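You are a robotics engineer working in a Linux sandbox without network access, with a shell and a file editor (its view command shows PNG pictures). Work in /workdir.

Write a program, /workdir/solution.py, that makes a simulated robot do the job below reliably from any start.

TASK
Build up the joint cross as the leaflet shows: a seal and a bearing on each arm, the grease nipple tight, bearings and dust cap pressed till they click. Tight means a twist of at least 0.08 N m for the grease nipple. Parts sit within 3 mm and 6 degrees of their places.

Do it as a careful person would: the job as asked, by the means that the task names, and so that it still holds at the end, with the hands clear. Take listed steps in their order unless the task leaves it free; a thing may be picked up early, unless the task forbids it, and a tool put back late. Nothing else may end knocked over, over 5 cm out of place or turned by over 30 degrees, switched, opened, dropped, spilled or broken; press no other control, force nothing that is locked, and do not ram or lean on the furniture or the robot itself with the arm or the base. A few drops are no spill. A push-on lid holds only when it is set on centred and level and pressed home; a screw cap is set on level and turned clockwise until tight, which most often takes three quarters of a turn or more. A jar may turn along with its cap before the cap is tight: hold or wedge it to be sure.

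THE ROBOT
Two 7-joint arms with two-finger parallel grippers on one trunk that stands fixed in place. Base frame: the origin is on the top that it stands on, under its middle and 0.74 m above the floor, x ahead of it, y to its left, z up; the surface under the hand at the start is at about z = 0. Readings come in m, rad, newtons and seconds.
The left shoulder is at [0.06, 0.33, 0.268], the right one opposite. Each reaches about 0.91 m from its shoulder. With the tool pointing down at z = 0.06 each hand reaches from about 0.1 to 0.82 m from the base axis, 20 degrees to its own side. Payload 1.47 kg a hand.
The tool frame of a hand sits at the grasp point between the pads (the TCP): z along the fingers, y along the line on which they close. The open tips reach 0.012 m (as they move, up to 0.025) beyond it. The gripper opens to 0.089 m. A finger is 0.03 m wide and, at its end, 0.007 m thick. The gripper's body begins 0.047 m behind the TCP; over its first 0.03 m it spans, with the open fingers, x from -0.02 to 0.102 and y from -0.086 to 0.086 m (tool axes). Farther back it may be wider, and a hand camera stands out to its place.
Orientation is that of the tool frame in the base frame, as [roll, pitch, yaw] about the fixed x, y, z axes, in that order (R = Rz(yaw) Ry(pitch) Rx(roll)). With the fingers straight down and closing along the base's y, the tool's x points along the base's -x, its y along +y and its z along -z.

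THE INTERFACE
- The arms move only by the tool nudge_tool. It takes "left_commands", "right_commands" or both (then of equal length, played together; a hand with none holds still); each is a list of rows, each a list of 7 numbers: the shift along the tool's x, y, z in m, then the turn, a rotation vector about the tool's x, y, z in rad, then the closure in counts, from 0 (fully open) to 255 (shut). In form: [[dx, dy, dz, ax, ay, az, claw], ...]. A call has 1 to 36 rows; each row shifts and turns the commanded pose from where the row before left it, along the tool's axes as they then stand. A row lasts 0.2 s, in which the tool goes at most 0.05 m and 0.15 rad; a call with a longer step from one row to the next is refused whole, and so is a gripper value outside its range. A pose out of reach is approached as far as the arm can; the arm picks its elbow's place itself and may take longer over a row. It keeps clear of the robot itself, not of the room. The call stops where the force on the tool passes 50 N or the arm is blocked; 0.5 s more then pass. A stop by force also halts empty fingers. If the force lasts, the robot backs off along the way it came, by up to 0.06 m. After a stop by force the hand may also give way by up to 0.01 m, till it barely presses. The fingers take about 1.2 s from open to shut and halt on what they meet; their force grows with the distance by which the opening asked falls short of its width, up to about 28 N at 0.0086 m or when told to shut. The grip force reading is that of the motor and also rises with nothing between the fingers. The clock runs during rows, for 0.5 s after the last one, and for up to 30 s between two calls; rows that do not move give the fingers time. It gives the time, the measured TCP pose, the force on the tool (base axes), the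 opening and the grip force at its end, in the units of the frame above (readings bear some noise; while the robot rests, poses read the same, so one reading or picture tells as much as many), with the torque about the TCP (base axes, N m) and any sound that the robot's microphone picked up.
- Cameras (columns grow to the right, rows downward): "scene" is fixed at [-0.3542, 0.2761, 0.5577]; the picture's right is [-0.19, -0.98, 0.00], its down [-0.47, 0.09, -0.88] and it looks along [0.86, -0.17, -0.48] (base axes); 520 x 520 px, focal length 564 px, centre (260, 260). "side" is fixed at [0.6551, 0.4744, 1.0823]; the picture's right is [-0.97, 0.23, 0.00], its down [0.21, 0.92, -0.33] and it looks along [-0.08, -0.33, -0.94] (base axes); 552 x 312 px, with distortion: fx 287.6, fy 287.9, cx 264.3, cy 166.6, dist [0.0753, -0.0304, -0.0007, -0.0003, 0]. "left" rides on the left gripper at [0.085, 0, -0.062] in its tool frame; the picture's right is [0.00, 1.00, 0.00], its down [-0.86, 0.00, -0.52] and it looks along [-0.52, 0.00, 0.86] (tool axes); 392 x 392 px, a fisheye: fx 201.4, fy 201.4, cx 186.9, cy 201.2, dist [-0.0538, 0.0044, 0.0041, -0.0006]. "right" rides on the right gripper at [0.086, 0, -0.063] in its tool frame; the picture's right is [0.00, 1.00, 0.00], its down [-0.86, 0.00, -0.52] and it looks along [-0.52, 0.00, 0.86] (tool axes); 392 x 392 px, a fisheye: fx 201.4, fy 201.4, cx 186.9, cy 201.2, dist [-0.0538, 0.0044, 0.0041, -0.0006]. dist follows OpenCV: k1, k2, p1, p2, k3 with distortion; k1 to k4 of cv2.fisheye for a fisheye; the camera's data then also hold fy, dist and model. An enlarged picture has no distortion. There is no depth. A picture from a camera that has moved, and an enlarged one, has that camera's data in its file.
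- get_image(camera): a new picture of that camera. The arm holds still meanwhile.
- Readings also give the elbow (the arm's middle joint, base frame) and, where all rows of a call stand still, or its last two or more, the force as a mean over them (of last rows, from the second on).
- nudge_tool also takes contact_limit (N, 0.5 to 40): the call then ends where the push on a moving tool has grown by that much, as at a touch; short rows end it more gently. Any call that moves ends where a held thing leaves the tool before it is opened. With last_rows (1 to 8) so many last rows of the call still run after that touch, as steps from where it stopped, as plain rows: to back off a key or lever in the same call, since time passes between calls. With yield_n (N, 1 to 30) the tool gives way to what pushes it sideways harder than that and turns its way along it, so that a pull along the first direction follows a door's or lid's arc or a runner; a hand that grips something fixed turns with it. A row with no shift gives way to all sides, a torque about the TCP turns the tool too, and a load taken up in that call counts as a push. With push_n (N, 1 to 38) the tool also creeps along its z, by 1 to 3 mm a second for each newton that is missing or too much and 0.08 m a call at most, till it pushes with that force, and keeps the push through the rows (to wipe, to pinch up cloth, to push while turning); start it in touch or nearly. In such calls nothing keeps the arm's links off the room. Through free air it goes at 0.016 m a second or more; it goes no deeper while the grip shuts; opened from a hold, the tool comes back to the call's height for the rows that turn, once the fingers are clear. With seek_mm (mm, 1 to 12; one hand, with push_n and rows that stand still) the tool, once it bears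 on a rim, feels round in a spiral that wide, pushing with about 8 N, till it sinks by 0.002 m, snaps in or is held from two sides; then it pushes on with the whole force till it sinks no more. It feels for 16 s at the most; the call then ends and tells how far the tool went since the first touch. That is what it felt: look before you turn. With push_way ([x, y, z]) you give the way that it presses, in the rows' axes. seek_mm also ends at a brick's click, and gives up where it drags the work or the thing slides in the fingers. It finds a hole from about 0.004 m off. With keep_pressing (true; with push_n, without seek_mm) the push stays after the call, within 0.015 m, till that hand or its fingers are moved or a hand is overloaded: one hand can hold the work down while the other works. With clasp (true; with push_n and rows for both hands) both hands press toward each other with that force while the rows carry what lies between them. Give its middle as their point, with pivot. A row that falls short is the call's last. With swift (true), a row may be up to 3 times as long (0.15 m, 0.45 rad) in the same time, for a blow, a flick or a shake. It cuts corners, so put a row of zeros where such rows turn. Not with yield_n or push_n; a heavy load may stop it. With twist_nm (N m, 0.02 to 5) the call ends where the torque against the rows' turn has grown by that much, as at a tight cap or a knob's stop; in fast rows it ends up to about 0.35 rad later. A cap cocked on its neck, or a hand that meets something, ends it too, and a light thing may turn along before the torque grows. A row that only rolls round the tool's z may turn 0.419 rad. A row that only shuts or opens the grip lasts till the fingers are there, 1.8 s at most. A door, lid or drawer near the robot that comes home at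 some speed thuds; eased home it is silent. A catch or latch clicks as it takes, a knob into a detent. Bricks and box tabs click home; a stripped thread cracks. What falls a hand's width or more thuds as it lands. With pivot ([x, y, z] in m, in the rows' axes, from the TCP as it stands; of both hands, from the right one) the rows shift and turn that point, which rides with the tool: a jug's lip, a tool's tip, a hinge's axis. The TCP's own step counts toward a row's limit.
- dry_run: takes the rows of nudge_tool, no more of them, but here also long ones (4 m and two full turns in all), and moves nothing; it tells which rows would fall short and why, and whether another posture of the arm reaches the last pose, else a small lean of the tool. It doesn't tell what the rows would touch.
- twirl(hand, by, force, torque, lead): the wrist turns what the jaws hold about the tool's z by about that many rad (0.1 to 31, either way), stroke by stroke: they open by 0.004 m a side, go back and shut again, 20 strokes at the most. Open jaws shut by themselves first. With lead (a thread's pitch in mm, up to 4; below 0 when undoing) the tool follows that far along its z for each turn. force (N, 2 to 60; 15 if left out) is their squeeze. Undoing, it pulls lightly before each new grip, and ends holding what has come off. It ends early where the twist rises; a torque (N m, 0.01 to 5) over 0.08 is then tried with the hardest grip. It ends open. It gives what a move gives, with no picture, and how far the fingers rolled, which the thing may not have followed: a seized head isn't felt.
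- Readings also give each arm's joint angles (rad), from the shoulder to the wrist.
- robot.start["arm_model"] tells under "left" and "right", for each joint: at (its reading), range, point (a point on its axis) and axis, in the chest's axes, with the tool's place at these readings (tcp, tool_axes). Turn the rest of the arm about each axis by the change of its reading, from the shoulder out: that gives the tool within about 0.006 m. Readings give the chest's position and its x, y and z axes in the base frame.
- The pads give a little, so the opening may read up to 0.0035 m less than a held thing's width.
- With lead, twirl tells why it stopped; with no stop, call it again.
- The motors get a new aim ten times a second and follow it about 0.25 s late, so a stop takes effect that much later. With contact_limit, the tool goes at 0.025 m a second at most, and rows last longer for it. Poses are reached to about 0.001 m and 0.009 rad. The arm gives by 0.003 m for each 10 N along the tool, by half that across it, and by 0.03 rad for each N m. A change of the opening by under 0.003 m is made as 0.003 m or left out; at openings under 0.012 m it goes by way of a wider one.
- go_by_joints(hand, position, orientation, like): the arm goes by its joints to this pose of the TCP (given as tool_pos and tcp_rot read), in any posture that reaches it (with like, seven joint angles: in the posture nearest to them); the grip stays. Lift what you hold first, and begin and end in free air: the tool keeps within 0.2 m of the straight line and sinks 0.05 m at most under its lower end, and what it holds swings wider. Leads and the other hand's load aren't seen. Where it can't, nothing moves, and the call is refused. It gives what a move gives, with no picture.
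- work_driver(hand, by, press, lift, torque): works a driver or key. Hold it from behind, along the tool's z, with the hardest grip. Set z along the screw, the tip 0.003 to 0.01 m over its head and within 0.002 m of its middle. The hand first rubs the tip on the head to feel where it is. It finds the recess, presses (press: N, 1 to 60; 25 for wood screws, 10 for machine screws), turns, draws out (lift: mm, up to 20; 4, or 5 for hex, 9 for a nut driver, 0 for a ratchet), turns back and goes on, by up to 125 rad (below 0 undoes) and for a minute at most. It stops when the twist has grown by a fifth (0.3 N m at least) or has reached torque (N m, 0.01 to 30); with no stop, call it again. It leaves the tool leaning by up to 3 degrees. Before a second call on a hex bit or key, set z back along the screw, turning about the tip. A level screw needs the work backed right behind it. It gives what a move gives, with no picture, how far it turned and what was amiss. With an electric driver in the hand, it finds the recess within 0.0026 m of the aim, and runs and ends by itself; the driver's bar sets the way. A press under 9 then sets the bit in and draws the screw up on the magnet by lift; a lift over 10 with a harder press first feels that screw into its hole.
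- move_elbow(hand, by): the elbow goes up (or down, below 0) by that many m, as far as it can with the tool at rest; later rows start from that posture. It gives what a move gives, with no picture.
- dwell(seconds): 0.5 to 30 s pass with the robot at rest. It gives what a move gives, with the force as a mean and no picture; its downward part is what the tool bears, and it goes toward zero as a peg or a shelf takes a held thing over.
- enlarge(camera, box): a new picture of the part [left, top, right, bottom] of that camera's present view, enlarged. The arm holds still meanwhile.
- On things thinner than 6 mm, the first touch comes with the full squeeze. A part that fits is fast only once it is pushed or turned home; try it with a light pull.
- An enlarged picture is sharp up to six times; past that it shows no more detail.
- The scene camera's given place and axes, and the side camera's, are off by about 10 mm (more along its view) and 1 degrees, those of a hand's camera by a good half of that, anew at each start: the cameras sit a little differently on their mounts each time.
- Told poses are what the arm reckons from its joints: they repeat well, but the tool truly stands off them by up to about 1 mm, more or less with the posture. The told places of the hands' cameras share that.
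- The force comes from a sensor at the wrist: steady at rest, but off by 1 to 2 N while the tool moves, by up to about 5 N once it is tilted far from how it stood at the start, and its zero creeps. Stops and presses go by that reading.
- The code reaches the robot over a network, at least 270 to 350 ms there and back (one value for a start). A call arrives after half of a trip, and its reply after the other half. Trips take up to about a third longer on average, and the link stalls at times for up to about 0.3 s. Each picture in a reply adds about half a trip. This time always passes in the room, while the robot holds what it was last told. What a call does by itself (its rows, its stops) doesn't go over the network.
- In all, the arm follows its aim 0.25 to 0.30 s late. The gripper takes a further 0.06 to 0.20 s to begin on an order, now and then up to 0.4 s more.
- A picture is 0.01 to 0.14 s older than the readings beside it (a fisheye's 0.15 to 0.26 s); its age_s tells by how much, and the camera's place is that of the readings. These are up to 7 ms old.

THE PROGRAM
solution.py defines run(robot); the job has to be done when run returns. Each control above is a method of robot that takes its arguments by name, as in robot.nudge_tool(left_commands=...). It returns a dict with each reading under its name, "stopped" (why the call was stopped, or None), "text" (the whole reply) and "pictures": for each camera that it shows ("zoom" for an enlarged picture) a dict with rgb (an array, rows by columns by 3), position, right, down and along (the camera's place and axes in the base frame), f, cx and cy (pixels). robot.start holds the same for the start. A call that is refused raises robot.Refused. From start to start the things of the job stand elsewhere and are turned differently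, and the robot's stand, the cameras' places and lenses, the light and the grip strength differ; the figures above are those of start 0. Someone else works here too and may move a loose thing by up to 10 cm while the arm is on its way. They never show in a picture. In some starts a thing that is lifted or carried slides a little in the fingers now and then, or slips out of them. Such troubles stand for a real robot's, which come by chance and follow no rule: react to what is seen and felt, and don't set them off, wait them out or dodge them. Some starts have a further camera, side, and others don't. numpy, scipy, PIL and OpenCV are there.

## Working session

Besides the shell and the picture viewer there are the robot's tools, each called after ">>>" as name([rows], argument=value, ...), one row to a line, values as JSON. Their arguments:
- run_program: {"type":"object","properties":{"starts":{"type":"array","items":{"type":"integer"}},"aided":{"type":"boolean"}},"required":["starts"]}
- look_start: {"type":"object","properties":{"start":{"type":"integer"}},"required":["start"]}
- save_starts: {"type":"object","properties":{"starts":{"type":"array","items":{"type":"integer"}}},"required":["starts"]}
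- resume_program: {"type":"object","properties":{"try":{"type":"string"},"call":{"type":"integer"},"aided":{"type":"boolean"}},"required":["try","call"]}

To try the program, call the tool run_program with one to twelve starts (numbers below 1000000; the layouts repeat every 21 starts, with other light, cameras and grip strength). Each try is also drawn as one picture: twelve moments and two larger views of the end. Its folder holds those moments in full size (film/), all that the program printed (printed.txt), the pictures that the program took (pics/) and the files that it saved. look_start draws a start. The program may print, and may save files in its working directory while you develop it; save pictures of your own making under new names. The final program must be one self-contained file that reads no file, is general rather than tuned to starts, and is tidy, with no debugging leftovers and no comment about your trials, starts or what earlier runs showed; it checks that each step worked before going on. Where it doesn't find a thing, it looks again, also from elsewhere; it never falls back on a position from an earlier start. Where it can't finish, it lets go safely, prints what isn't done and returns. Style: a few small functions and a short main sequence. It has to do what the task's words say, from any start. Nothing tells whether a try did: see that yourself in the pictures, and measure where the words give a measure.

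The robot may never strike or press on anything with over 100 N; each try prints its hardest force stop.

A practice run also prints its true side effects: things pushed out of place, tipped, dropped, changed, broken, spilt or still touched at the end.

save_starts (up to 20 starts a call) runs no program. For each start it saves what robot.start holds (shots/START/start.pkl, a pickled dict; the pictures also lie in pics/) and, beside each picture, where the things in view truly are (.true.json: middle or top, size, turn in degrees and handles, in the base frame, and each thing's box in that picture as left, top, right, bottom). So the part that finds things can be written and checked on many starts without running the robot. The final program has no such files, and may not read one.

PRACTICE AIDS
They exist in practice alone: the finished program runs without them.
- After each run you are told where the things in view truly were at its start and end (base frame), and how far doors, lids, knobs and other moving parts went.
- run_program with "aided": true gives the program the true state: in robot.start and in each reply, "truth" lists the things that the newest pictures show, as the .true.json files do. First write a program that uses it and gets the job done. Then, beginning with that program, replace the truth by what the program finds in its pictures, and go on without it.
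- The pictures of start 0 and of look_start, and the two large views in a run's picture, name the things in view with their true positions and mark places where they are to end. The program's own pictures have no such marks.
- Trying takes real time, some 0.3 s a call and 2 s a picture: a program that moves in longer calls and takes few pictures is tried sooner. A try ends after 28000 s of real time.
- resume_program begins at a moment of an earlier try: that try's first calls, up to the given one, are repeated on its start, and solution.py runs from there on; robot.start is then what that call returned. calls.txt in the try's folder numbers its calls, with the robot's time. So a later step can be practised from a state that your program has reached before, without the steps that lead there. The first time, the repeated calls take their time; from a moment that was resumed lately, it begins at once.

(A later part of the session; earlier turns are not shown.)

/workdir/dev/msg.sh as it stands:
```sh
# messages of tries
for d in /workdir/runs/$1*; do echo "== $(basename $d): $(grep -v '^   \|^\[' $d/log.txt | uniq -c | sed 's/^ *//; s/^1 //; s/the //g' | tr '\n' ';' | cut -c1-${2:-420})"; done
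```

>>> run_program(starts=[85,106,83,81,76,69,70,71,72,74,75,67])

```text
start 85: the program ran to its end; ended at 1554 s after 774 calls; force stops 0; side effects: none; picture: runs/033_start85/film.png
truly, at the start (base frame, m): red seal middle [0.555, 0.19, 0.037], turned 174.0 degrees; red seal middle [0.456, 0.201, 0.037], turned 174.0 degrees; red seal middle [0.806, -0.019, 0.037], turned 175.0 degrees; red seal middle [0.706, -0.01, 0.037], turned 175.0 degrees; needle bearing middle [0.547, 0.116, 0.038], turned 174.0 degrees; needle bearing middle [0.448, 0.127, 0.038], turned 174.0 degrees; needle bearing middle [0.799, -0.094, 0.038], turned 175.0 degrees; needle bearing middle [0.7, -0.085, 0.038], turned 175.0 degrees; grease nipple middle [0.18, 0.023, 0.009], turned 39.0 degrees; yellow dust cap middle [0.047, 0.11, 0.034], turned -67.0 degrees; bearing cradle middle [0.501, 0.156, 0.008], turned 174.0 degrees; leaflet middle [0.531, -0.037, 0.08], turned -86.0 degrees
truly, at the end (base frame, m): red seal middle [0.306, 0.009, 0.077], turned -135.0 degrees; red seal middle [0.234, 0.081, 0.077], turned 45.0 degrees; red seal middle [0.306, 0.081, 0.077], turned -45.0 degrees; red seal middle [0.234, 0.009, 0.078], turned 135.0 degrees; needle bearing middle [0.22, -0.005, 0.078], turned 135.0 degrees; needle bearing middle [0.22, 0.095, 0.078], turned 45.0 degrees; needle bearing middle [0.32, -0.005, 0.078], turned -135.0 degrees; needle bearing middle [0.32, 0.095, 0.078], turned -45.0 degrees; grease nipple middle [0.27, 0.045, 0.119], turned 119.0 degrees; yellow dust cap middle [0.27, 0.045, 0.131], turned -30.0 degrees

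start 106: the program ran to its end; ended at 1363 s after 704 calls; force stops 0; side effects: none; picture: runs/033_start106/film.png
truly, at the start (base frame, m): red seal middle [0.555, 0.19, 0.037], turned 174.0 degrees; red seal middle [0.456, 0.201, 0.037], turned 174.0 degrees; red seal middle [0.806, -0.019, 0.037], turned 175.0 degrees; red seal middle [0.706, -0.01, 0.037], turned 175.0 degrees; needle bearing middle [0.547, 0.116, 0.038], turned 174.0 degrees; needle bearing middle [0.448, 0.127, 0.038], turned 174.0 degrees; needle bearing middle [0.799, -0.094, 0.038], turned 175.0 degrees; needle bearing middle [0.7, -0.085, 0.038], turned 175.0 degrees; grease nipple middle [0.18, 0.023, 0.009], turned 39.0 degrees; yellow dust cap middle [0.047, 0.11, 0.034], turned -67.0 degrees; leaflet middle [0.531, -0.037, 0.08], turned -86.0 degrees; bearing cradle middle [0.501, 0.156, 0.008], turned 174.0 degrees; nipple holder middle [0.069, 0.119, 0.017], turned -157.0 degrees
truly, at the end (base frame, m): red seal middle [0.234, 0.009, 0.077], turned 135.0 degrees; red seal middle [0.234, 0.081, 0.077], turned 45.0 degrees; red seal middle [0.306, 0.081, 0.078], turned -45.0 degrees; red seal middle [0.306, 0.009, 0.077], turned -135.0 degrees; needle bearing middle [0.22, 0.095, 0.078], turned 45.0 degrees; needle bearing middle [0.22, -0.005, 0.078], turned 135.0 degrees; needle bearing middle [0.32, 0.095, 0.078], turned -45.0 degrees; needle bearing middle [0.32, -0.005, 0.078], turned -135.0 degrees; grease nipple middle [0.27, 0.045, 0.119], turned 123.0 degrees; yellow dust cap middle [0.27, 0.045, 0.131], turned -28.0 degrees

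start 83: the program ran to its end; ended at 1544 s after 834 calls; force stops 0; side effects: none; picture: runs/033_start83/film.png
truly, at the start (base frame, m): red seal middle [0.166, 0.202, 0.037], turned -94.0 degrees; red seal middle [0.16, 0.102, 0.037], turned -94.0 degrees; red seal middle [0.251, 0.46, 0.037], turned -89.0 degrees; red seal middle [0.254, 0.36, 0.037], turned -89.0 degrees; needle bearing middle [0.241, 0.197, 0.038], turned -94.0 degrees; needle bearing middle [0.235, 0.097, 0.038], turned -94.0 degrees; needle bearing middle [0.326, 0.462, 0.038], turned -89.0 degrees; needle bearing middle [0.329, 0.362, 0.038], turned -89.0 degrees; grease nipple middle [0.111, -0.232, 0.009], turned -120.0 degrees; yellow dust cap middle [0.246, -0.274, 0.034], turned -7.0 degrees; leaflet middle [0.523, 0.187, 0.133], turned -82.0 degrees; bearing cradle middle [0.203, 0.149, 0.008], turned -94.0 degrees; bearing cradle middle [0.293, 0.411, 0.008], turned -89.0 degrees
truly, at the end (base frame, m): red seal middle [0.241, -0.116, 0.077], turned -135.0 degrees; red seal middle [0.241, -0.044, 0.078], turned -45.0 degrees; red seal middle [0.169, -0.044, 0.078], turned 45.0 degrees; red seal middle [0.169, -0.116, 0.077], turned 135.0 degrees; needle bearing middle [0.255, -0.13, 0.078], turned -135.0 degrees; needle bearing middle [0.255, -0.03, 0.078], turned -45.0 degrees; needle bearing middle [0.155, -0.03, 0.078], turned 45.0 degrees; needle bearing middle [0.155, -0.13, 0.078], turned 135.0 degrees; grease nipple middle [0.086, -0.262, 0.009], turned -115.0 degrees; yellow dust cap middle [0.246, -0.274, 0.034], turned -7.0 degrees; gripper finger middle [0.168, -0.905, 0.015], turned 8.0 degrees; gripper finger middle [0.176, -0.84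, 0.015], turned 16.0 degrees; gripper finger middle [0.16, -0.97, 0.015], turned 0.0 degrees

start 81: the program ran to its end; ended at 1135 s after 558 calls; force stops 0; side effects: none; picture: runs/033_start81/film.png
truly, at the start (base frame, m): red seal middle [0.666, -0.005, 0.037], turned 176.0 degrees; red seal middle [0.566, 0.002, 0.037], turned 176.0 degrees; red seal middle [0.848, 0.16, 0.037], turned -178.0 degrees; red seal middle [0.748, 0.157, 0.037], turned -178.0 degrees; needle bearing middle [0.66, -0.08, 0.038], turned 176.0 degrees; needle bearing middle [0.561, -0.072, 0.038], turned 176.0 degrees; needle bearing middle [0.85, 0.085, 0.038], turned -178.0 degrees; needle bearing middle [0.75, 0.082, 0.038], turned -178.0 degrees; grease nipple middle [0.097, 0.127, 0.009], turned 105.0 degrees; yellow dust cap middle [0.204, -0.016, 0.034], turned -121.0 degrees; nipple holder middle [0.225, -0.028, 0.017], turned 149.0 degrees; leaflet middle [0.614, -0.273, 0.133], turned -169.0 degrees; bearing cradle middle [0.613, -0.041, 0.008], turned 176.0 degrees
truly, at the end (base frame, m): red seal middle [0.406, 0.009, 0.077], turned -135.0 degrees; red seal middle [0.334, 0.081, 0.077], turned 45.0 degrees; red seal middle [0.334, 0.009, 0.077], turned 135.0 degrees; red seal middle [0.406, 0.081, 0.077], turned 135.0 degrees; needle bearing middle [0.32, 0.095, 0.078], turned 45.0 degrees; needle bearing middle [0.32, -0.005, 0.078], turned 135.0 degrees; needle bearing middle [0.42, 0.094, 0.078], turned -45.0 degrees; needle bearing middle [0.42, -0.005, 0.078], turned -135.0 degrees; grease nipple middle [0.37, 0.045, 0.119], turned 32.0 degrees; yellow dust cap middle [0.37, 0.045, 0.131], turned -122.0 degrees; leaflet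 middle [0.614, -0.273, 0.133], turned -169.0 degrees

start 76: the program ran to its end; ended at 994 s after 508 calls; force stops 0; side effects: none; picture: runs/033_start76/film.png
truly, at the start (base frame, m): red seal middle [0.388, -0.101, 0.037], turned 5.0 degrees; red seal middle [0.487, -0.092, 0.037], turned 5.0 degrees; red seal middle [0.178, -0.112, 0.037], turned 38.0 degrees; red seal middle [0.256, -0.05, 0.037], turned 38.0 degrees; needle bearing middle [0.381, -0.026, 0.038], turned 5.0 degrees; needle bearing middle [0.481, -0.017, 0.038], turned 5.0 degrees; needle bearing middle [0.132, -0.053, 0.038], turned 38.0 degrees; needle bearing middle [0.21, 0.009, 0.038], turned 38.0 degrees; grease nipple middle [0.566, -0.081, 0.009], turned -58.0 degrees; yellow dust cap middle [0.769, -0.243, 0.034], turned 88.0 degrees; leaflet middle [0.624, 0.213, 0.133], turned -5.0 degrees; bearing cradle middle [0.434, -0.056, 0.008], turned 5.0 degrees
truly, at the end (base frame, m): red seal middle [0.716, -0.131, 0.077], turned -135.0 degrees; red seal middle [0.644, -0.131, 0.077], turned 135.0 degrees; red seal middle [0.716, -0.059, 0.077], turned -45.0 degrees; red seal middle [0.644, -0.059, 0.077], turned 45.0 degrees; needle bearing middle [0.63, -0.144, 0.078], turned 135.0 degrees; needle bearing middle [0.73, -0.045, 0.078], turned -45.0 degrees; needle bearing middle [0.63, -0.045, 0.078], turned 45.0 degrees; needle bearing middle [0.73, -0.144, 0.078], turned -135.0 degrees; grease nipple middle [0.68, -0.095, 0.119], turned 43.0 degrees; yellow dust cap middle [0.68, -0.095, 0.131], turned -179.0 degrees

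start 69: the program ran to its end; ended at 884 s after 465 calls; force stops 0; side effects: none; picture: runs/033_start69/film.png
truly, at the start (base frame, m): red seal middle [0.169, -0.115, 0.037], turned -45.0 degrees; red seal middle [0.24, -0.185, 0.037], turned -45.0 degrees; red seal middle [0.07, 0.155, 0.037], turned -61.0 degrees; red seal middle [0.118, 0.068, 0.037], turned -61.0 degrees; needle bearing middle [0.221, -0.061, 0.038], turned -45.0 degrees; needle bearing middle [0.292, -0.131, 0.038], turned -45.0 degrees; needle bearing middle [0.135, 0.191, 0.038], turned -61.0 degrees; needle bearing middle [0.184, 0.104, 0.038], turned -61.0 degrees; grease nipple middle [0.572, -0.343, 0.009], turned -141.0 degrees; yellow dust cap middle [0.558, -0.484, 0.034], turned 32.0 degrees; leaflet middle [0.502, -0.024, 0.133], turned -49.0 degrees; nipple holder middle [0.545, -0.463, 0.017], turned -58.0 degrees; bearing cradle middle [0.232, -0.121, 0.008], turned -45.0 degrees; bearing cradle middle [0.129, 0.131, 0.008], turned -61.0 degrees
truly, at the end (base frame, m): red seal middle [0.414, -0.214, 0.077], turned 0.0 degrees; red seal middle [0.465, -0.265, 0.078], turned -90.0 degrees; red seal middle [0.363, -0.265, 0.077], turned 90.0 degrees; red seal middle [0.414, -0.316, 0.077], turned 180.0 degrees; needle bearing middle [0.414, -0.335, 0.078], turned 180.0 degrees; needle bearing middle [0.484, -0.265, 0.078], turned -90.0 degrees; needle bearing middle [0.344, -0.265, 0.078], turned 90.0 degrees; needle bearing middle [0.414, -0.195, 0.078], turned 0.0 degrees; grease nipple middle [0.414, -0.265, 0.119], turned -132.0 degrees; yellow dust cap middle [0.414, -0.265, 0.131], turned 61.0 degrees

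start 70: the program ran to its end; ended at 955 s after 514 calls; force stops 0; side effects: none; picture: runs/033_start70/film.png
truly, at the start (base frame, m): red seal middle [0.356, -0.088, 0.037], turned 6.0 degrees; red seal middle [0.456, -0.077, 0.037], turned 6.0 degrees; red seal middle [0.116, -0.17, 0.037], turned 14.0 degrees; red seal middle [0.213, -0.146, 0.037], turned 14.0 degrees; needle bearing middle [0.348, -0.013, 0.038], turned 6.0 degrees; needle bearing middle [0.448, -0.003, 0.038], turned 6.0 degrees; needle bearing middle [0.098, -0.097, 0.038], turned 14.0 degrees; needle bearing middle [0.196, -0.074, 0.038], turned 14.0 degrees; grease nipple middle [0.748, -0.063, 0.009], turned 159.0 degrees; yellow dust cap middle [0.723, -0.209, 0.034], turned 111.0 degrees; bearing cradle middle [0.402, -0.043, 0.008], turned 6.0 degrees; leaflet middle [0.581, 0.249, 0.133], turned -16.0 degrees; bearing cradle middle [0.155, -0.119, 0.008], turned 14.0 degrees
truly, at the end (base frame, m): red seal middle [0.594, -0.081, 0.077], turned 135.0 degrees; red seal middle [0.594, -0.009, 0.078], turned 45.0 degrees; red seal middle [0.666, -0.009, 0.077], turned -45.0 degrees; red seal middle [0.666, -0.081, 0.078], turned -135.0 degrees; needle bearing middle [0.58, -0.094, 0.078], turned 135.0 degrees; needle bearing middle [0.58, 0.005, 0.078], turned 45.0 degrees; needle bearing middle [0.68, 0.005, 0.078], turned -45.0 degrees; needle bearing middle [0.68, -0.094, 0.078], turned -135.0 degrees; grease nipple middle [0.63, -0.045, 0.119], turned -178.0 degrees; yellow dust cap middle [0.63, -0.045, 0.131], turned 120.0 degrees

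start 71: the program ran to its end; ended at 999 s after 521 calls; force stops 0; side effects: none; picture: runs/033_start71/film.png
truly, at the start (base frame, m): red seal middle [0.436, 0.003, 0.037], turned 2.0 degrees; red seal middle [0.535, 0.008, 0.037], turned 2.0 degrees; red seal middle [0.155, 0.045, 0.037], turned -29.0 degrees; red seal middle [0.242, -0.003, 0.037], turned -29.0 degrees; needle bearing middle [0.432, 0.078, 0.038], turned 2.0 degrees; needle bearing middle [0.532, 0.082, 0.038], turned 2.0 degrees; needle bearing middle [0.191, 0.111, 0.038], turned -29.0 degrees; needle bearing middle [0.279, 0.062, 0.038], turned -29.0 degrees; grease nipple middle [0.576, -0.124, 0.009], turned -149.0 degrees; yellow dust cap middle [0.806, -0.222, 0.034], turned 54.0 degrees; bearing cradle middle [0.484, 0.045, 0.008], turned 2.0 degrees; leaflet middle [0.57, 0.269, 0.133], turned -4.0 degrees; bearing cradle middle [0.218, 0.056, 0.008], turned -29.0 degrees
truly, at the end (base frame, m): red seal middle [0.644, -0.081, 0.077], turned 135.0 degrees; red seal middle [0.644, -0.009, 0.078], turned 45.0 degrees; red seal middle [0.716, -0.009, 0.077], turned -45.0 degrees; red seal middle [0.716, -0.081, 0.077], turned -135.0 degrees; needle bearing middle [0.73, 0.005, 0.078], turned -45.0 degrees; needle bearing middle [0.63, 0.005, 0.078], turned 45.0 degrees; needle bearing middle [0.73, -0.095, 0.078], turned -135.0 degrees; needle bearing middle [0.63, -0.095, 0.078], turned 135.0 degrees; grease nipple middle [0.68, -0.045, 0.119], turned -176.0 degrees; yellow dust cap middle [0.68, -0.045, 0.131], turned 75.0 degrees; leaflet middle [0.57, 0.269, 0.133], turned -4.0 degrees

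start 72: the program ran to its end; ended at 1184 s after 598 calls; force stops 0; side effects: none; picture: runs/033_start72/film.png
truly, at the start (base frame, m): red seal middle [0.628, 0.109, 0.037], turned 176.0 degrees; red seal middle [0.528, 0.116, 0.037], turned 176.0 degrees; red seal middle [0.876, 0.129, 0.037], turned -168.0 degrees; red seal middle [0.778, 0.109, 0.037], turned -168.0 degrees; needle bearing middle [0.622, 0.034, 0.038], turned 176.0 degrees; needle bearing middle [0.523, 0.041, 0.038], turned 176.0 degrees; needle bearing middle [0.891, 0.056, 0.038], turned -168.0 degrees; needle bearing middle [0.793, 0.035, 0.038], turned -168.0 degrees; grease nipple middle [0.466, -0.04, 0.009], turned 155.0 degrees; yellow dust cap middle [0.199, 0.157, 0.034], turned -119.0 degrees; nipple holder middle [0.22, 0.145, 0.017], turned 151.0 degrees; leaflet middle [0.62, -0.3, 0.133], turned 178.0 degrees; bearing cradle middle [0.575, 0.073, 0.008], turned 176.0 degrees
truly, at the end (base frame, m): red seal middle [0.334, 0.009, 0.077], turned 135.0 degrees; red seal middle [0.406, 0.009, 0.078], turned -135.0 degrees; red seal middle [1.013, -0.006, 0.005], turned -142.0 degrees; red seal middle [0.406, 0.081, 0.077], turned -45.0 degrees; needle bearing middle [0.622, 0.034, 0.038], turned 176.0 degrees; needle bearing middle [0.523, 0.041, 0.038], turned 176.0 degrees; needle bearing middle [0.891, 0.056, 0.038], turned -168.0 degrees; needle bearing middle [0.793, 0.035, 0.038], turned -168.0 degrees; grease nipple middle [0.545, 0.296, 0.009], turned 180.0 degrees; yellow dust cap middle [0.199, 0.157, 0.034], turned -119.0 degrees

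start 74: the program ran to its end; ended at 1577 s after 834 calls; force stops 0; side effects: none; picture: runs/033_start74/film.png
truly, at the start (base frame, m): red seal middle [0.424, -0.035, 0.037], turned -28.0 degrees; red seal middle [0.513, -0.081, 0.037], turned -28.0 degrees; red seal middle [0.171, -0.158, 0.037], turned 11.0 degrees; red seal middle [0.269, -0.139, 0.037], turned 11.0 degrees; needle bearing middle [0.459, 0.032, 0.038], turned -28.0 degrees; needle bearing middle [0.547, -0.015, 0.038], turned -28.0 degrees; needle bearing middle [0.157, -0.084, 0.038], turned 11.0 degrees; needle bearing middle [0.255, -0.065, 0.038], turned 11.0 degrees; grease nipple middle [0.559, -0.162, 0.009], turned 84.0 degrees; yellow dust cap middle [0.891, -0.239, 0.034], turned 104.0 degrees; bearing cradle middle [0.487, -0.023, 0.008], turned -28.0 degrees; bearing cradle middle [0.212, -0.109, 0.008], turned 11.0 degrees; leaflet middle [0.573, 0.312, 0.133], turned 4.0 degrees
truly, at the end (base frame, m): red seal middle [0.644, -0.131, 0.077], turned 135.0 degrees; red seal middle [0.644, -0.059, 0.077], turned 45.0 degrees; red seal middle [0.716, -0.058, 0.077], turned -45.0 degrees; red seal middle [0.716, -0.131, 0.077], turned -135.0 degrees; needle bearing middle [0.63, -0.045, 0.078], turned 45.0 degrees; needle bearing middle [0.73, -0.045, 0.078], turned -45.0 degrees; needle bearing middle [0.73, -0.144, 0.078], turned -135.0 degrees; needle bearing middle [0.63, -0.144, 0.078], turned 135.0 degrees; grease nipple middle [1.05, -0.078, 0.009], turned -145.0 degrees; yellow dust cap middle [0.891, -0.239, 0.034], turned 104.0 degrees; leaflet middle [0.573, 0.312, 0.133], turned 4.0 degrees

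start 75: the program ran to its end; ended at 1266 s after 670 calls; force stops 0; side effects: none; picture: runs/033_start75/film.png
truly, at the start (base frame, m): red seal middle [0.114, -0.067, 0.037], turned -76.0 degrees; red seal middle [0.139, -0.163, 0.037], turned -76.0 degrees; red seal middle [0.117, 0.216, 0.037], turned -100.0 degrees; red seal middle [0.1, 0.118, 0.037], turned -100.0 degrees; needle bearing middle [0.187, -0.048, 0.038], turned -76.0 degrees; needle bearing middle [0.212, -0.145, 0.038], turned -76.0 degrees; needle bearing middle [0.191, 0.204, 0.038], turned -100.0 degrees; needle bearing middle [0.174, 0.105, 0.038], turned -100.0 degrees; grease nipple middle [0.262, -0.527, 0.009], turned 70.0 degrees; yellow dust cap middle [0.329, -0.582, 0.034], turned -1.0 degrees; leaflet middle [0.606, -0.184, 0.133], turned -90.0 degrees; nipple holder middle [0.329, -0.558, 0.017], turned -91.0 degrees; bearing cradle middle [0.166, -0.105, 0.008], turned -76.0 degrees
truly, at the end (base frame, m): red seal middle [0.291, -0.294, 0.078], turned -45.0 degrees; red seal middle [0.291, -0.366, 0.077], turned -135.0 degrees; red seal middle [0.219, -0.294, 0.078], turned 45.0 degrees; red seal middle [0.219, -0.366, 0.077], turned 135.0 degrees; needle bearing middle [0.305, -0.28, 0.078], turned -45.0 degrees; needle bearing middle [0.305, -0.38, 0.078], turned -135.0 degrees; needle bearing middle [0.205, -0.28, 0.078], turned 45.0 degrees; needle bearing middle [0.205, -0.38, 0.078], turned 135.0 degrees; grease nipple middle [0.255, -0.33, 0.119], turned 132.0 degrees; yellow dust cap middle [0.255, -0.33, 0.131], turned 45.0 degrees

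start 67: the program ran to its end; ended at 904 s after 465 calls; force stops 0; side effects: none; picture: runs/033_start67/film.png
truly, at the start (base frame, m): red seal middle [0.367, -0.155, 0.037], turned 3.0 degrees; red seal middle [0.467, -0.15, 0.037], turned 3.0 degrees; red seal middle [0.105, -0.168, 0.037], turned 5.0 degrees; red seal middle [0.205, -0.159, 0.037], turned 5.0 degrees; needle bearing middle [0.363, -0.081, 0.038], turned 3.0 degrees; needle bearing middle [0.463, -0.075, 0.038], turned 3.0 degrees; needle bearing middle [0.099, -0.093, 0.038], turned 5.0 degrees; needle bearing middle [0.199, -0.085, 0.038], turned 5.0 degrees; grease nipple middle [0.781, -0.025, 0.009], turned -119.0 degrees; yellow dust cap middle [0.799, -0.192, 0.034], turned 127.0 degrees; leaflet middle [0.585, 0.206, 0.133], turned 12.0 degrees; bearing cradle middle [0.415, -0.113, 0.008], turned 3.0 degrees
truly, at the end (base frame, m): red seal middle [0.594, -0.081, 0.077], turned 135.0 degrees; red seal middle [0.594, -0.009, 0.078], turned 45.0 degrees; red seal middle [0.666, -0.009, 0.078], turned -45.0 degrees; red seal middle [0.666, -0.081, 0.077], turned -135.0 degrees; needle bearing middle [0.58, -0.094, 0.078], turned 135.0 degrees; needle bearing middle [0.58, 0.005, 0.078], turned 45.0 degrees; needle bearing middle [0.68, 0.005, 0.078], turned -45.0 degrees; needle bearing middle [0.68, -0.094, 0.078], turned -135.0 degrees; grease nipple middle [0.63, -0.045, 0.119], turned 95.0 degrees; yellow dust cap middle [0.63, -0.045, 0.131], turned 137.0 degrees; leaflet middle [0.585, 0.206, 0.133], turned 12.0 degrees
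```

```bash
cd /workdir && sh dev/msg.sh 033 700
```

```text
== 033_start106: fingers missed grease nipple;dust cap is not home;END calls 704 t 1363.1 cpu 81;
== 033_start67: END calls 465 t 904.2 cpu 41;
== 033_start69: fingers missed grease nipple;END calls 465 t 884.2 cpu 44;
== 033_start70: fingers missed grease nipple;END calls 514 t 955.1 cpu 43;
== 033_start71: END calls 521 t 999.2 cpu 48;
== 033_start72: seal cannot be carried on;left arm was stopped on its way;left arm finds no way;2 right arm finds no way;left arm finds no way;seal is nowhere to be seen;left arm finds no way;right arm finds no way;seal is nowhere to be seen;right arm finds no way;left arm finds no way;seal is nowhere to be seen;left arm finds no way;2 right arm finds no way;left arm finds no way;seal is nowhere to be seen;left arm finds no way;right arm finds no way;seal is nowhere to be seen;right arm finds no way;2 left arm finds no way;right arm finds no way;seal is nowhere to be seen;Stopped: seal could not be fitted;Not done: 1 x seal;Not done: 4 x bearing;Not done: 1 x grease nipple;Not done: 1 x dust cap;END calls 5
== 033_start74: right arm was stopped on its way;right arm finds no way;left arm finds no way;grease nipple is nowhere to be seen;left arm finds no way;right arm finds no way;grease nipple is nowhere to be seen;right arm finds no way;left arm finds no way;grease nipple is nowhere to be seen;left arm finds no way;right arm finds no way;grease nipple is nowhere to be seen;right arm finds no way;left arm finds no way;grease nipple is nowhere to be seen;left arm finds no way;right arm finds no way;grease nipple is nowhere to be seen;Stopped: grease nipple could not be fitted;Not done: 1 x grease nipple;Not done: 1 x dust cap;END calls 834 t 1576.6 cpu 130;
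== 033_start75: 3 grease nipple does not go on;END calls 670 t 1265.3 cpu 60;
== 033_start76: END calls 508 t 993.9 cpu 41;
== 033_start81: 2 seal cannot be carried on;END calls 558 t 1134.5 cpu 91;
== 033_start83: left arm was stopped on its way;2 fingers missed grease nipple;5 grease nipple is nowhere to be seen;Stopped: grease nipple could not be fitted;Not done: 1 x grease nipple;Not done: 1 x dust cap;END calls 834 t 1543.7 cpu 115;
== 033_start85: fingers missed grease nipple;grease nipple does not go on;END calls 774 t 1553.9 cpu 87;
```

```bash
cd /workdir; cat dev/show.sh; wc -l src/*; sh dev/show.sh 033_start106 170 | head -150
```

```text
# show.sh try [from-pattern]: condensed log
f=$(ls -d /workdir/runs/$1*)/log.txt
grep -v '^   call [0-9]* nudge_tool   p' $f | sed -e 's/stopped in //; s/(right hand)/R/; s/(left hand)/L/; s/  */ /g; s/0\./\./g' | cut -c1-${2:-170}
  108 src/a_geometry.py
  167 src/b_kinematics.py
  269 src/c_vision.py
  110 src/d_arm.py
  140 src/e_parts.py
  318 src/f_job.py
  466 src/g_steps.py
 1578 total
 spot leaflet .65 [ .395 -.039 .096] x [ .03 -1. . ] z [ .99 .03 -.12]
 spot cross .75 [.259 .052 . ] x [-1. . .] z [. . 1.]
 spot cradle .80 [.489 .159 . ] x [-.99 .11 . ] z [. . 1.]
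 spot cradle .74 [ .747 -.053 . ] x [-.99 .11 . ] z [. . 1.]
 spot cross .94 [.262 .05 . ] x [ 1. -.02 . ] z [. . 1.]
 #0 calibrate cross found .23 at [.2702 .0452 .0012] moved [11.1 -6.5 1.2] turn [. . .] 
 mount [ .0785 .0018 -.0582] [-.4219 -.4149 1.5331]
 #0 calibrate cross found .86 at [.2705 .045 .0006] moved [ .2 -.2 -.6] turn [. . .] 
 mount [ .081 .0015 -.0567] [-.4324 -.4237 1.5307]
 spot holder 1.22 [.067 .119 . ] x [-.91 -.41 . ] z [. . 1.]
[25 t55] clear_away ====
 spot grease nipple .95 [.18 .026 .008] x [. . 1.] z [ .64 -.77 . ]
 spot grease nipple 1.01 [.179 .022 .008] x [. . 1.] z [-.77 .64 . ]
 spot grease nipple 1.01 [.179 .028 .008] x [. . 1.] z [ .78 -.62 . ]
 #1 inspect grease nipple found .86 at [.1797 .0235 .0085] moved [-.5 -2.2 -. ] turn [-.004 .007 3.125] 
 spot grease nipple .91 [.178 .023 .009] x [. . 1.] z [-.71 .7 . ]
 #2 sight grease nipple found .86 at [.1794 .0242 .0085] moved [-.3 .7 . ] turn [ . . -.002] 
[42 t86] take right grease nipple hold 3 tilt 31 aside .00
the fingers missed the grease nipple
[48 t100] recover !!!!
[50 t104] clear_away ====
 spot grease nipple .77 [.182 .025 .009] x [. . 1.] z [ .24 -.97 . ]
 #3 sight grease nipple found .93 at [.1836 .023 .0085] moved [ 1.4 -2.5 . ] turn [ . . -.213] 
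 spot grease nipple .96 [.183 .023 .008] x [. . 1.] z [ .86 -.52 . ]
 spot grease nipple .99 [.185 .023 .008] x [. . 1.] z [.93 .38 . ]
 #4 inspect grease nipple found .66 at [.1837 .0227 .0082] moved [ .1 -.3 -.3] turn [.008 .03 .025] 
[64 t126] drag grease nipple at [.1837 .0227 .0085] by [-.0554 .023 . ]
 spot grease nipple 1.07 [ .171 -.02 .008] x [. . 1.] z [-.27 .96 . ]
 spot grease nipple 1.07 [ .171 -.02 .008] x [. . 1.] z [-.33 -.94 . ]
 #5 inspect grease nipple found .85 at [ .1708 -.0205 .008 ] moved [-12.4 14. -.5] turn [-.006 -.005 -.196] 
 spot grease nipple 1.07 [ .172 -.027 .008] x [. . 1.] z [.14 .99 . ]
 #6 sight grease nipple found .74 at [ .171 -.021 .0085] moved [ .3 -.5 . ] turn [. . .005] 
[93 t188] take right grease nipple hold 0 tilt 5 aside .00
[99 t202] set_down w .0195
 #7 measure_held grease nipple found .72 at [.2485 .2536 .0376] moved [ .1 -.3 1.3] turn [ . -.016 .001] 
[113 t226] mount ==== seal
 #8 calibrate cross found .20 at [.2695 .045 .0008] moved [-1. -.1 .8] turn [. . .005] 
 mount [ .0777 .0037 -.0692] [-.4144 -.4292 1.5189]
 #8 calibrate cross found .84 at [.2698 .0451 .0002] moved [ .3 .1 -.6] turn [ . . -.] 
 mount [ .0798 .0024 -.0665] [-.4269 -.434 1.5186]
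 spot cradle .79 [.502 .159 . ] x [-1. .06 . ] z [. . 1.]
 #9 track cradle found .65 at [.5009 .1502 . ] moved [11.4 -8.3 . ] turn [. . .006] 
 #10 track cradle found .58 at [.5024 .1554 . ] moved [ .8 -4. . ] turn [ . . -.004] 
 #11 sight seal found .60 at [.4562 .2007 .037 ] moved [1. 5.6 . ] turn [ . . -.006] 
[140 t279] take left seal hold 1 tilt 29 aside .00
[147 t295] set_down w .0087
 #12 measure_held seal found .81 at [ .1684 -.1478 .0624] moved [-2.1 .6 -1.9] turn [-.015 -.013 -.019] 
 spot seal .65 [ .171 -.146 .029] x [. . 1.] z [ .96 -.27 . ]
 #13 sight seal found .85 at [ .1711 -.1458 .029 ] moved [2.1 1.2 . ] turn [ . . -.071] 
[171 t330] take left seal hold 0 tilt 14 aside .00
[176 t343] put_on w .0099
 #14 measure_held seal found 1.00 at [.2052 .1112 .0778] moved [ .2 -.2 .3] turn [-.004 -.007 -.004] 
 #15 put_on cross found .72 at [ .2703 .0452 -.0001] moved [-.1 .2 -.1] turn [ . . -.] 
[193 t370] push_home 
 #16 short_of_seat seal found .81 at [.2251 .0908 .0777] moved [ -.3 -.3 -13.4] turn [ .002 -.009 . ] 
 #17 short_of_seat seal found .78 at [.2353 .0804 .078 ] moved [-. -.2 1.1] turn [ .002 .008 -. ] 
[216 t403] mount ==== seal
 spot cradle .65 [.502 .161 . ] x [-.99 .1 . ] z [. . 1.]
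 #18 track cradle found .67 at [.5011 .1501 . ] moved [ .1 -.1 . ] turn [. . .] 
 #19 track cradle found .67 at [.5011 .1501 . ] moved [ .1 -.1 . ] turn [. . .] 
 #20 sight seal found .63 at [.5562 .1909 .037 ] moved [1.4 6. . ] turn [ . . -.049] 
[223 t415] take left seal hold 1 tilt 29 aside .00
[230 t431] set_down w .0084
 #21 measure_held seal found .84 at [ .1673 -.1466 .062 ] moved [-2.3 -.5 -.6] turn [ .005 -.028 .004] 
 spot seal .66 [ .17 -.147 .029] x [. . 1.] z [.97 .24 . ]
 #22 sight seal found .88 at [ .1708 -.1488 .029 ] moved [ 1.8 -1.8 . ] turn [ . . -3.076] 
[250 t465] take left seal hold 0 tilt 15 aside .00
[257 t481] put_on w .0099
 #23 measure_held seal found .98 at [ .2048 -.0208 .0772] moved [.2 . .8] turn [-.01 -.003 .005] 
 #24 put_on cross found .72 at [ .2703 .045 -.0001] moved [-.2 -. -.1] turn [ . . -.] 
[272 t510] push_home 
 #25 short_of_seat seal found .77 at [ .2255 -.0003 .0778] moved [ -.2 .2 -12.8] turn [ .003 .015 -. ] 
 #26 short_of_seat seal found .82 at [.2341 .0084 .0778] moved [-.2 .2 -.6] turn [ .003 .011 -. ] 
[294 t542] mount ==== seal
 spot cradle .94 [ .754 -.055 . ] x [-.99 .15 . ] z [. . 1.]
 #27 track cradle found .51 at [ .7514 -.0546 . ] moved [ 4. -2. .] turn [. . .018] 
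 #28 track cradle found .51 at [ .7514 -.0546 . ] moved [ 4. -2. .] turn [. . .018] 
 #29 sight seal found .98 at [ .7061 -.01 .037 ] moved [1.1 .4 . ] turn [ . . -.003] 
[301 t553] take left seal hold 0 tilt 15 aside .00
[308 t569] put_on w .0099
 #30 measure_held seal found .98 at [ .3374 -.0208 .0782] moved [-.6 -. -.5] turn [-.005 -.011 -. ] 
 #31 put_on cross found .68 at [ .2707 .0449 -.0001] moved [ .2 -.2 -.1] turn [ . . -.] 
[324 t595] push_home 
 #32 short_of_seat seal found .82 at [ .3164 -.0019 .0777] moved [ -.3 -.7 -14.6] turn [ .002 -.008 . ] 
 #33 short_of_seat seal found .79 at [.3057 .009 .0779] moved [-.1 -.6 .6] turn [.005 .006 . ] 
[346 t627] mount ==== seal
 spot cradle .74 [ .758 -.054 . ] x [-1. .06 . ] z [. . 1.]
 #34 track cradle found .55 at [ .7522 -.055 . ] moved [ .8 -.4 . ] turn [. . .001] 
 #35 track cradle found .55 at [ .7522 -.055 . ] moved [ .8 -.4 . ] turn [. . .001] 
 #36 sight seal found .93 at [ .805 -.0191 .037 ] moved [-.4 .5 . ] turn [. . .001] 
[353 t638] take left seal hold 0 tilt 30 aside .00
[358 t651] put_on w .0099
 REFUSED 362 go_by_joints it found no way there; nothing moved [ 1.58 -.29 -.58 2.19 1.65 -.35 -2.33]
 posture off 363 [ .82 -.09 -.02 2.09 .48 -.25 -1.49] [1.056, -.084, -.201, 2.04, .775, -.253, -1.777]
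 #37 measure_held seal found 1.00 at [.3372 .1113 .0769] moved [-.2 -.1 1. ] turn [-.002 .003 -.002] 
 #38 put_on cross found .87 at [ .2706 .0451 -. ] moved [ .2 .1 -. ] turn [ . . -.] 
[381 t689] push_home 
 #39 short_of_seat seal found .84 at [.3162 .0904 .0777] moved [ -.3 -.3 -13.5] turn [-. -.008 -. ] 
 #40 short_of_seat seal found .81 at [.306 .0803 .078 ] moved [-. -.2 .9] turn [ . .008 -. ] 
[404 t724] mount ==== bearing
[404 t724] drag cradle at [.5011 .1501 . ] by [-.0246 .0918 . ]
 spot cradle .55 [.489 .244 . ] x [-1. -.06 . ] z [. . 1.]
 #41 track cradle found .25 at [.4839 .2406 . ] moved [6. 1.1 . ] turn [. . .054] 
 #42 track cradle found .56 at [.4857 .2448 . ] moved [-3.1 .4 . ] turn [ . . -.014] 
 spot cradle .63 [.483 .248 . ] x [-1. -.05 . ] z [. . 1.]
 #43 track cradle found .70 at [.4853 .2448 . ] moved [-.4 .1 . ] turn [ . . -.004] 
 #44 track cradle found .70 at [.4853 .2448 . ] moved [-.4 .1 . ] turn [ . . -.004] 
 #45 sight bearing found .80 at [.4364 .2073 .0378] moved [-.5 -.4 . ] turn [. . .008] 
[430 t772] take left bearing hold 0 tilt 22 aside .00
[435 t786] set_down w .0603
 #46 measure_held bearing found .84 at [ .1687 -.1465 .06 ] moved [-. -.2 .3] turn [-. .017 -.001] 
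 spot bearing 1.15 [ .172 -.148 .03 ] x [. . 1.] z [ 1. -.02 . ]
 #47 sight bearing found .60 at [ .1691 -.1499 .0298] moved [ .2 -2.9 . ] turn [. . .002] 
[454 t820] take left bearing hold 0 tilt 22 aside .00
[461 t837] put_on w .0603
 #48 measure_held bearing found .77 at [ .1989 -.0272 .0799] moved [ .1 -.1 -1.5] turn [ .002 -.004 -.004] 
 #49 put_on cross found .24 at [.2703 .0451 . ] moved [-.1 . . ] turn [ . . -.] 
 call 475 nudge_tool {'heard': 'snap'} p [ .2217 -.0029 .0901] F [-13.0, -16.7, -4.9] w .0603
 #50 short_of_seat bearing found .74 at [ .221 -.0047 .0781] moved [ .1 .2 -.1] turn [ .003 -.001 -. ] 
[479 t864] mount ==== bearing
 spot cradle .70 [.485 .241 . ] x [1. .03 . ] z [. . 1.]
 #51 track cradle found .59 at [.486 .244 . ] moved [ .7 -.8 . ] turn [ . . -.004] 
 #52 track cradle found .59 at [.486 .244 . ] moved [ .7 -.8 . ] turn [ . . -.004] 
 #53 sight bearing found .84 at [.5364 .2114 .0378] moved [-.9 .2 . ] turn [ . . -.009] 
[487 t876] take left bearing hold 0 tilt 27 aside .00
[493 t891] put_on w .0600
 #54 measure_held bearing found .81 at [.1981 .1181 .0793] moved [ .9 -.2 -.2] turn [-. .001 -. ] 
 #55 put_on cross found .21 at [.2705 .0449 . ] moved [ . -.1 . ] turn [ . . -.] 
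 call 511 nudge_tool {'heard': 'snap'} p [.2214 .0889 .0903] F [-16.2, 14.9, -.5] w .06
 #56 short_of_seat bearing found .77 at [.2209 .0944 .078 ] moved [. .1 .1] turn [ .003 -.001 . ] 
[515 t926] mount ==== bearing
 spot cradle .65 [ .756 -.058 . ] x [ 1. -.07 . ] z [. . 1.]
 #57 track cradle found .57 at [ .7526 -.0544 . ] moved [.5 .7 . ] turn [. . .003] 
 #58 track cradle found .57 at [ .7526 -.0544 . ] moved [.5 .7 . ] turn [. . .003] 
 #59 sight bearing found .67 at [ .6999 -.0846 .0378] moved [. .4 . ] turn [. . .002] 
[522 t935] take left bearing hold 0 tilt 27 aside .00
[528 t950] put_on w .0600
 #60 measure_held bearing found .83 at [ .3426 -.0269 .0786] moved [ .1 -.1 -.1] turn [-.001 -.002 .002] 
 #61 put_on cross found .22 at [ .2704 .0449 -. ] moved [-. -.1 -. ] turn [ . . -.] 
 call 545 nudge_tool {'heard': 'snap'} p [ .3146 -.005 .0914] F [15.9, -16.4, -8.6] w .06
 #62 short_of_seat bearing found .83 at [ .3202 -.0044 .0781] moved [ .1 .1 -.1] turn [ .003 -.002 -. ] 
[549 t987] mount ==== bearing
 spot cradle .74 [ .755 -.055 . ] x [-.99 .1 . ] z [. . 1.]
 #63 track cradle found .58 at [ .7525 -.0544 . ] moved [-.2 -. . ] turn [. . .005] 
 #64 track cradle found .58 at [ .7525 -.0544 . ] moved [-.2 -. . ] turn [. . .005] 
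 #65 sight bearing found .62 at [ .799 -.0939 .0378] moved [-.5 -.7 . ] turn [ . . -.01] 
[560 t1007] take right bearing hold 0 tilt 27 aside .00
[567 t1024] put_on w .0600
 #66 measure_held bearing found .83 at [.3431 .1171 .0782] moved [ .1 -.3 .1] turn [ .001 -.008 -.003] 
 #67 put_on cross found .42 at [ .2703 .0452 -. ] moved [-.1 .2 -. ] turn [ . . -.] 
```

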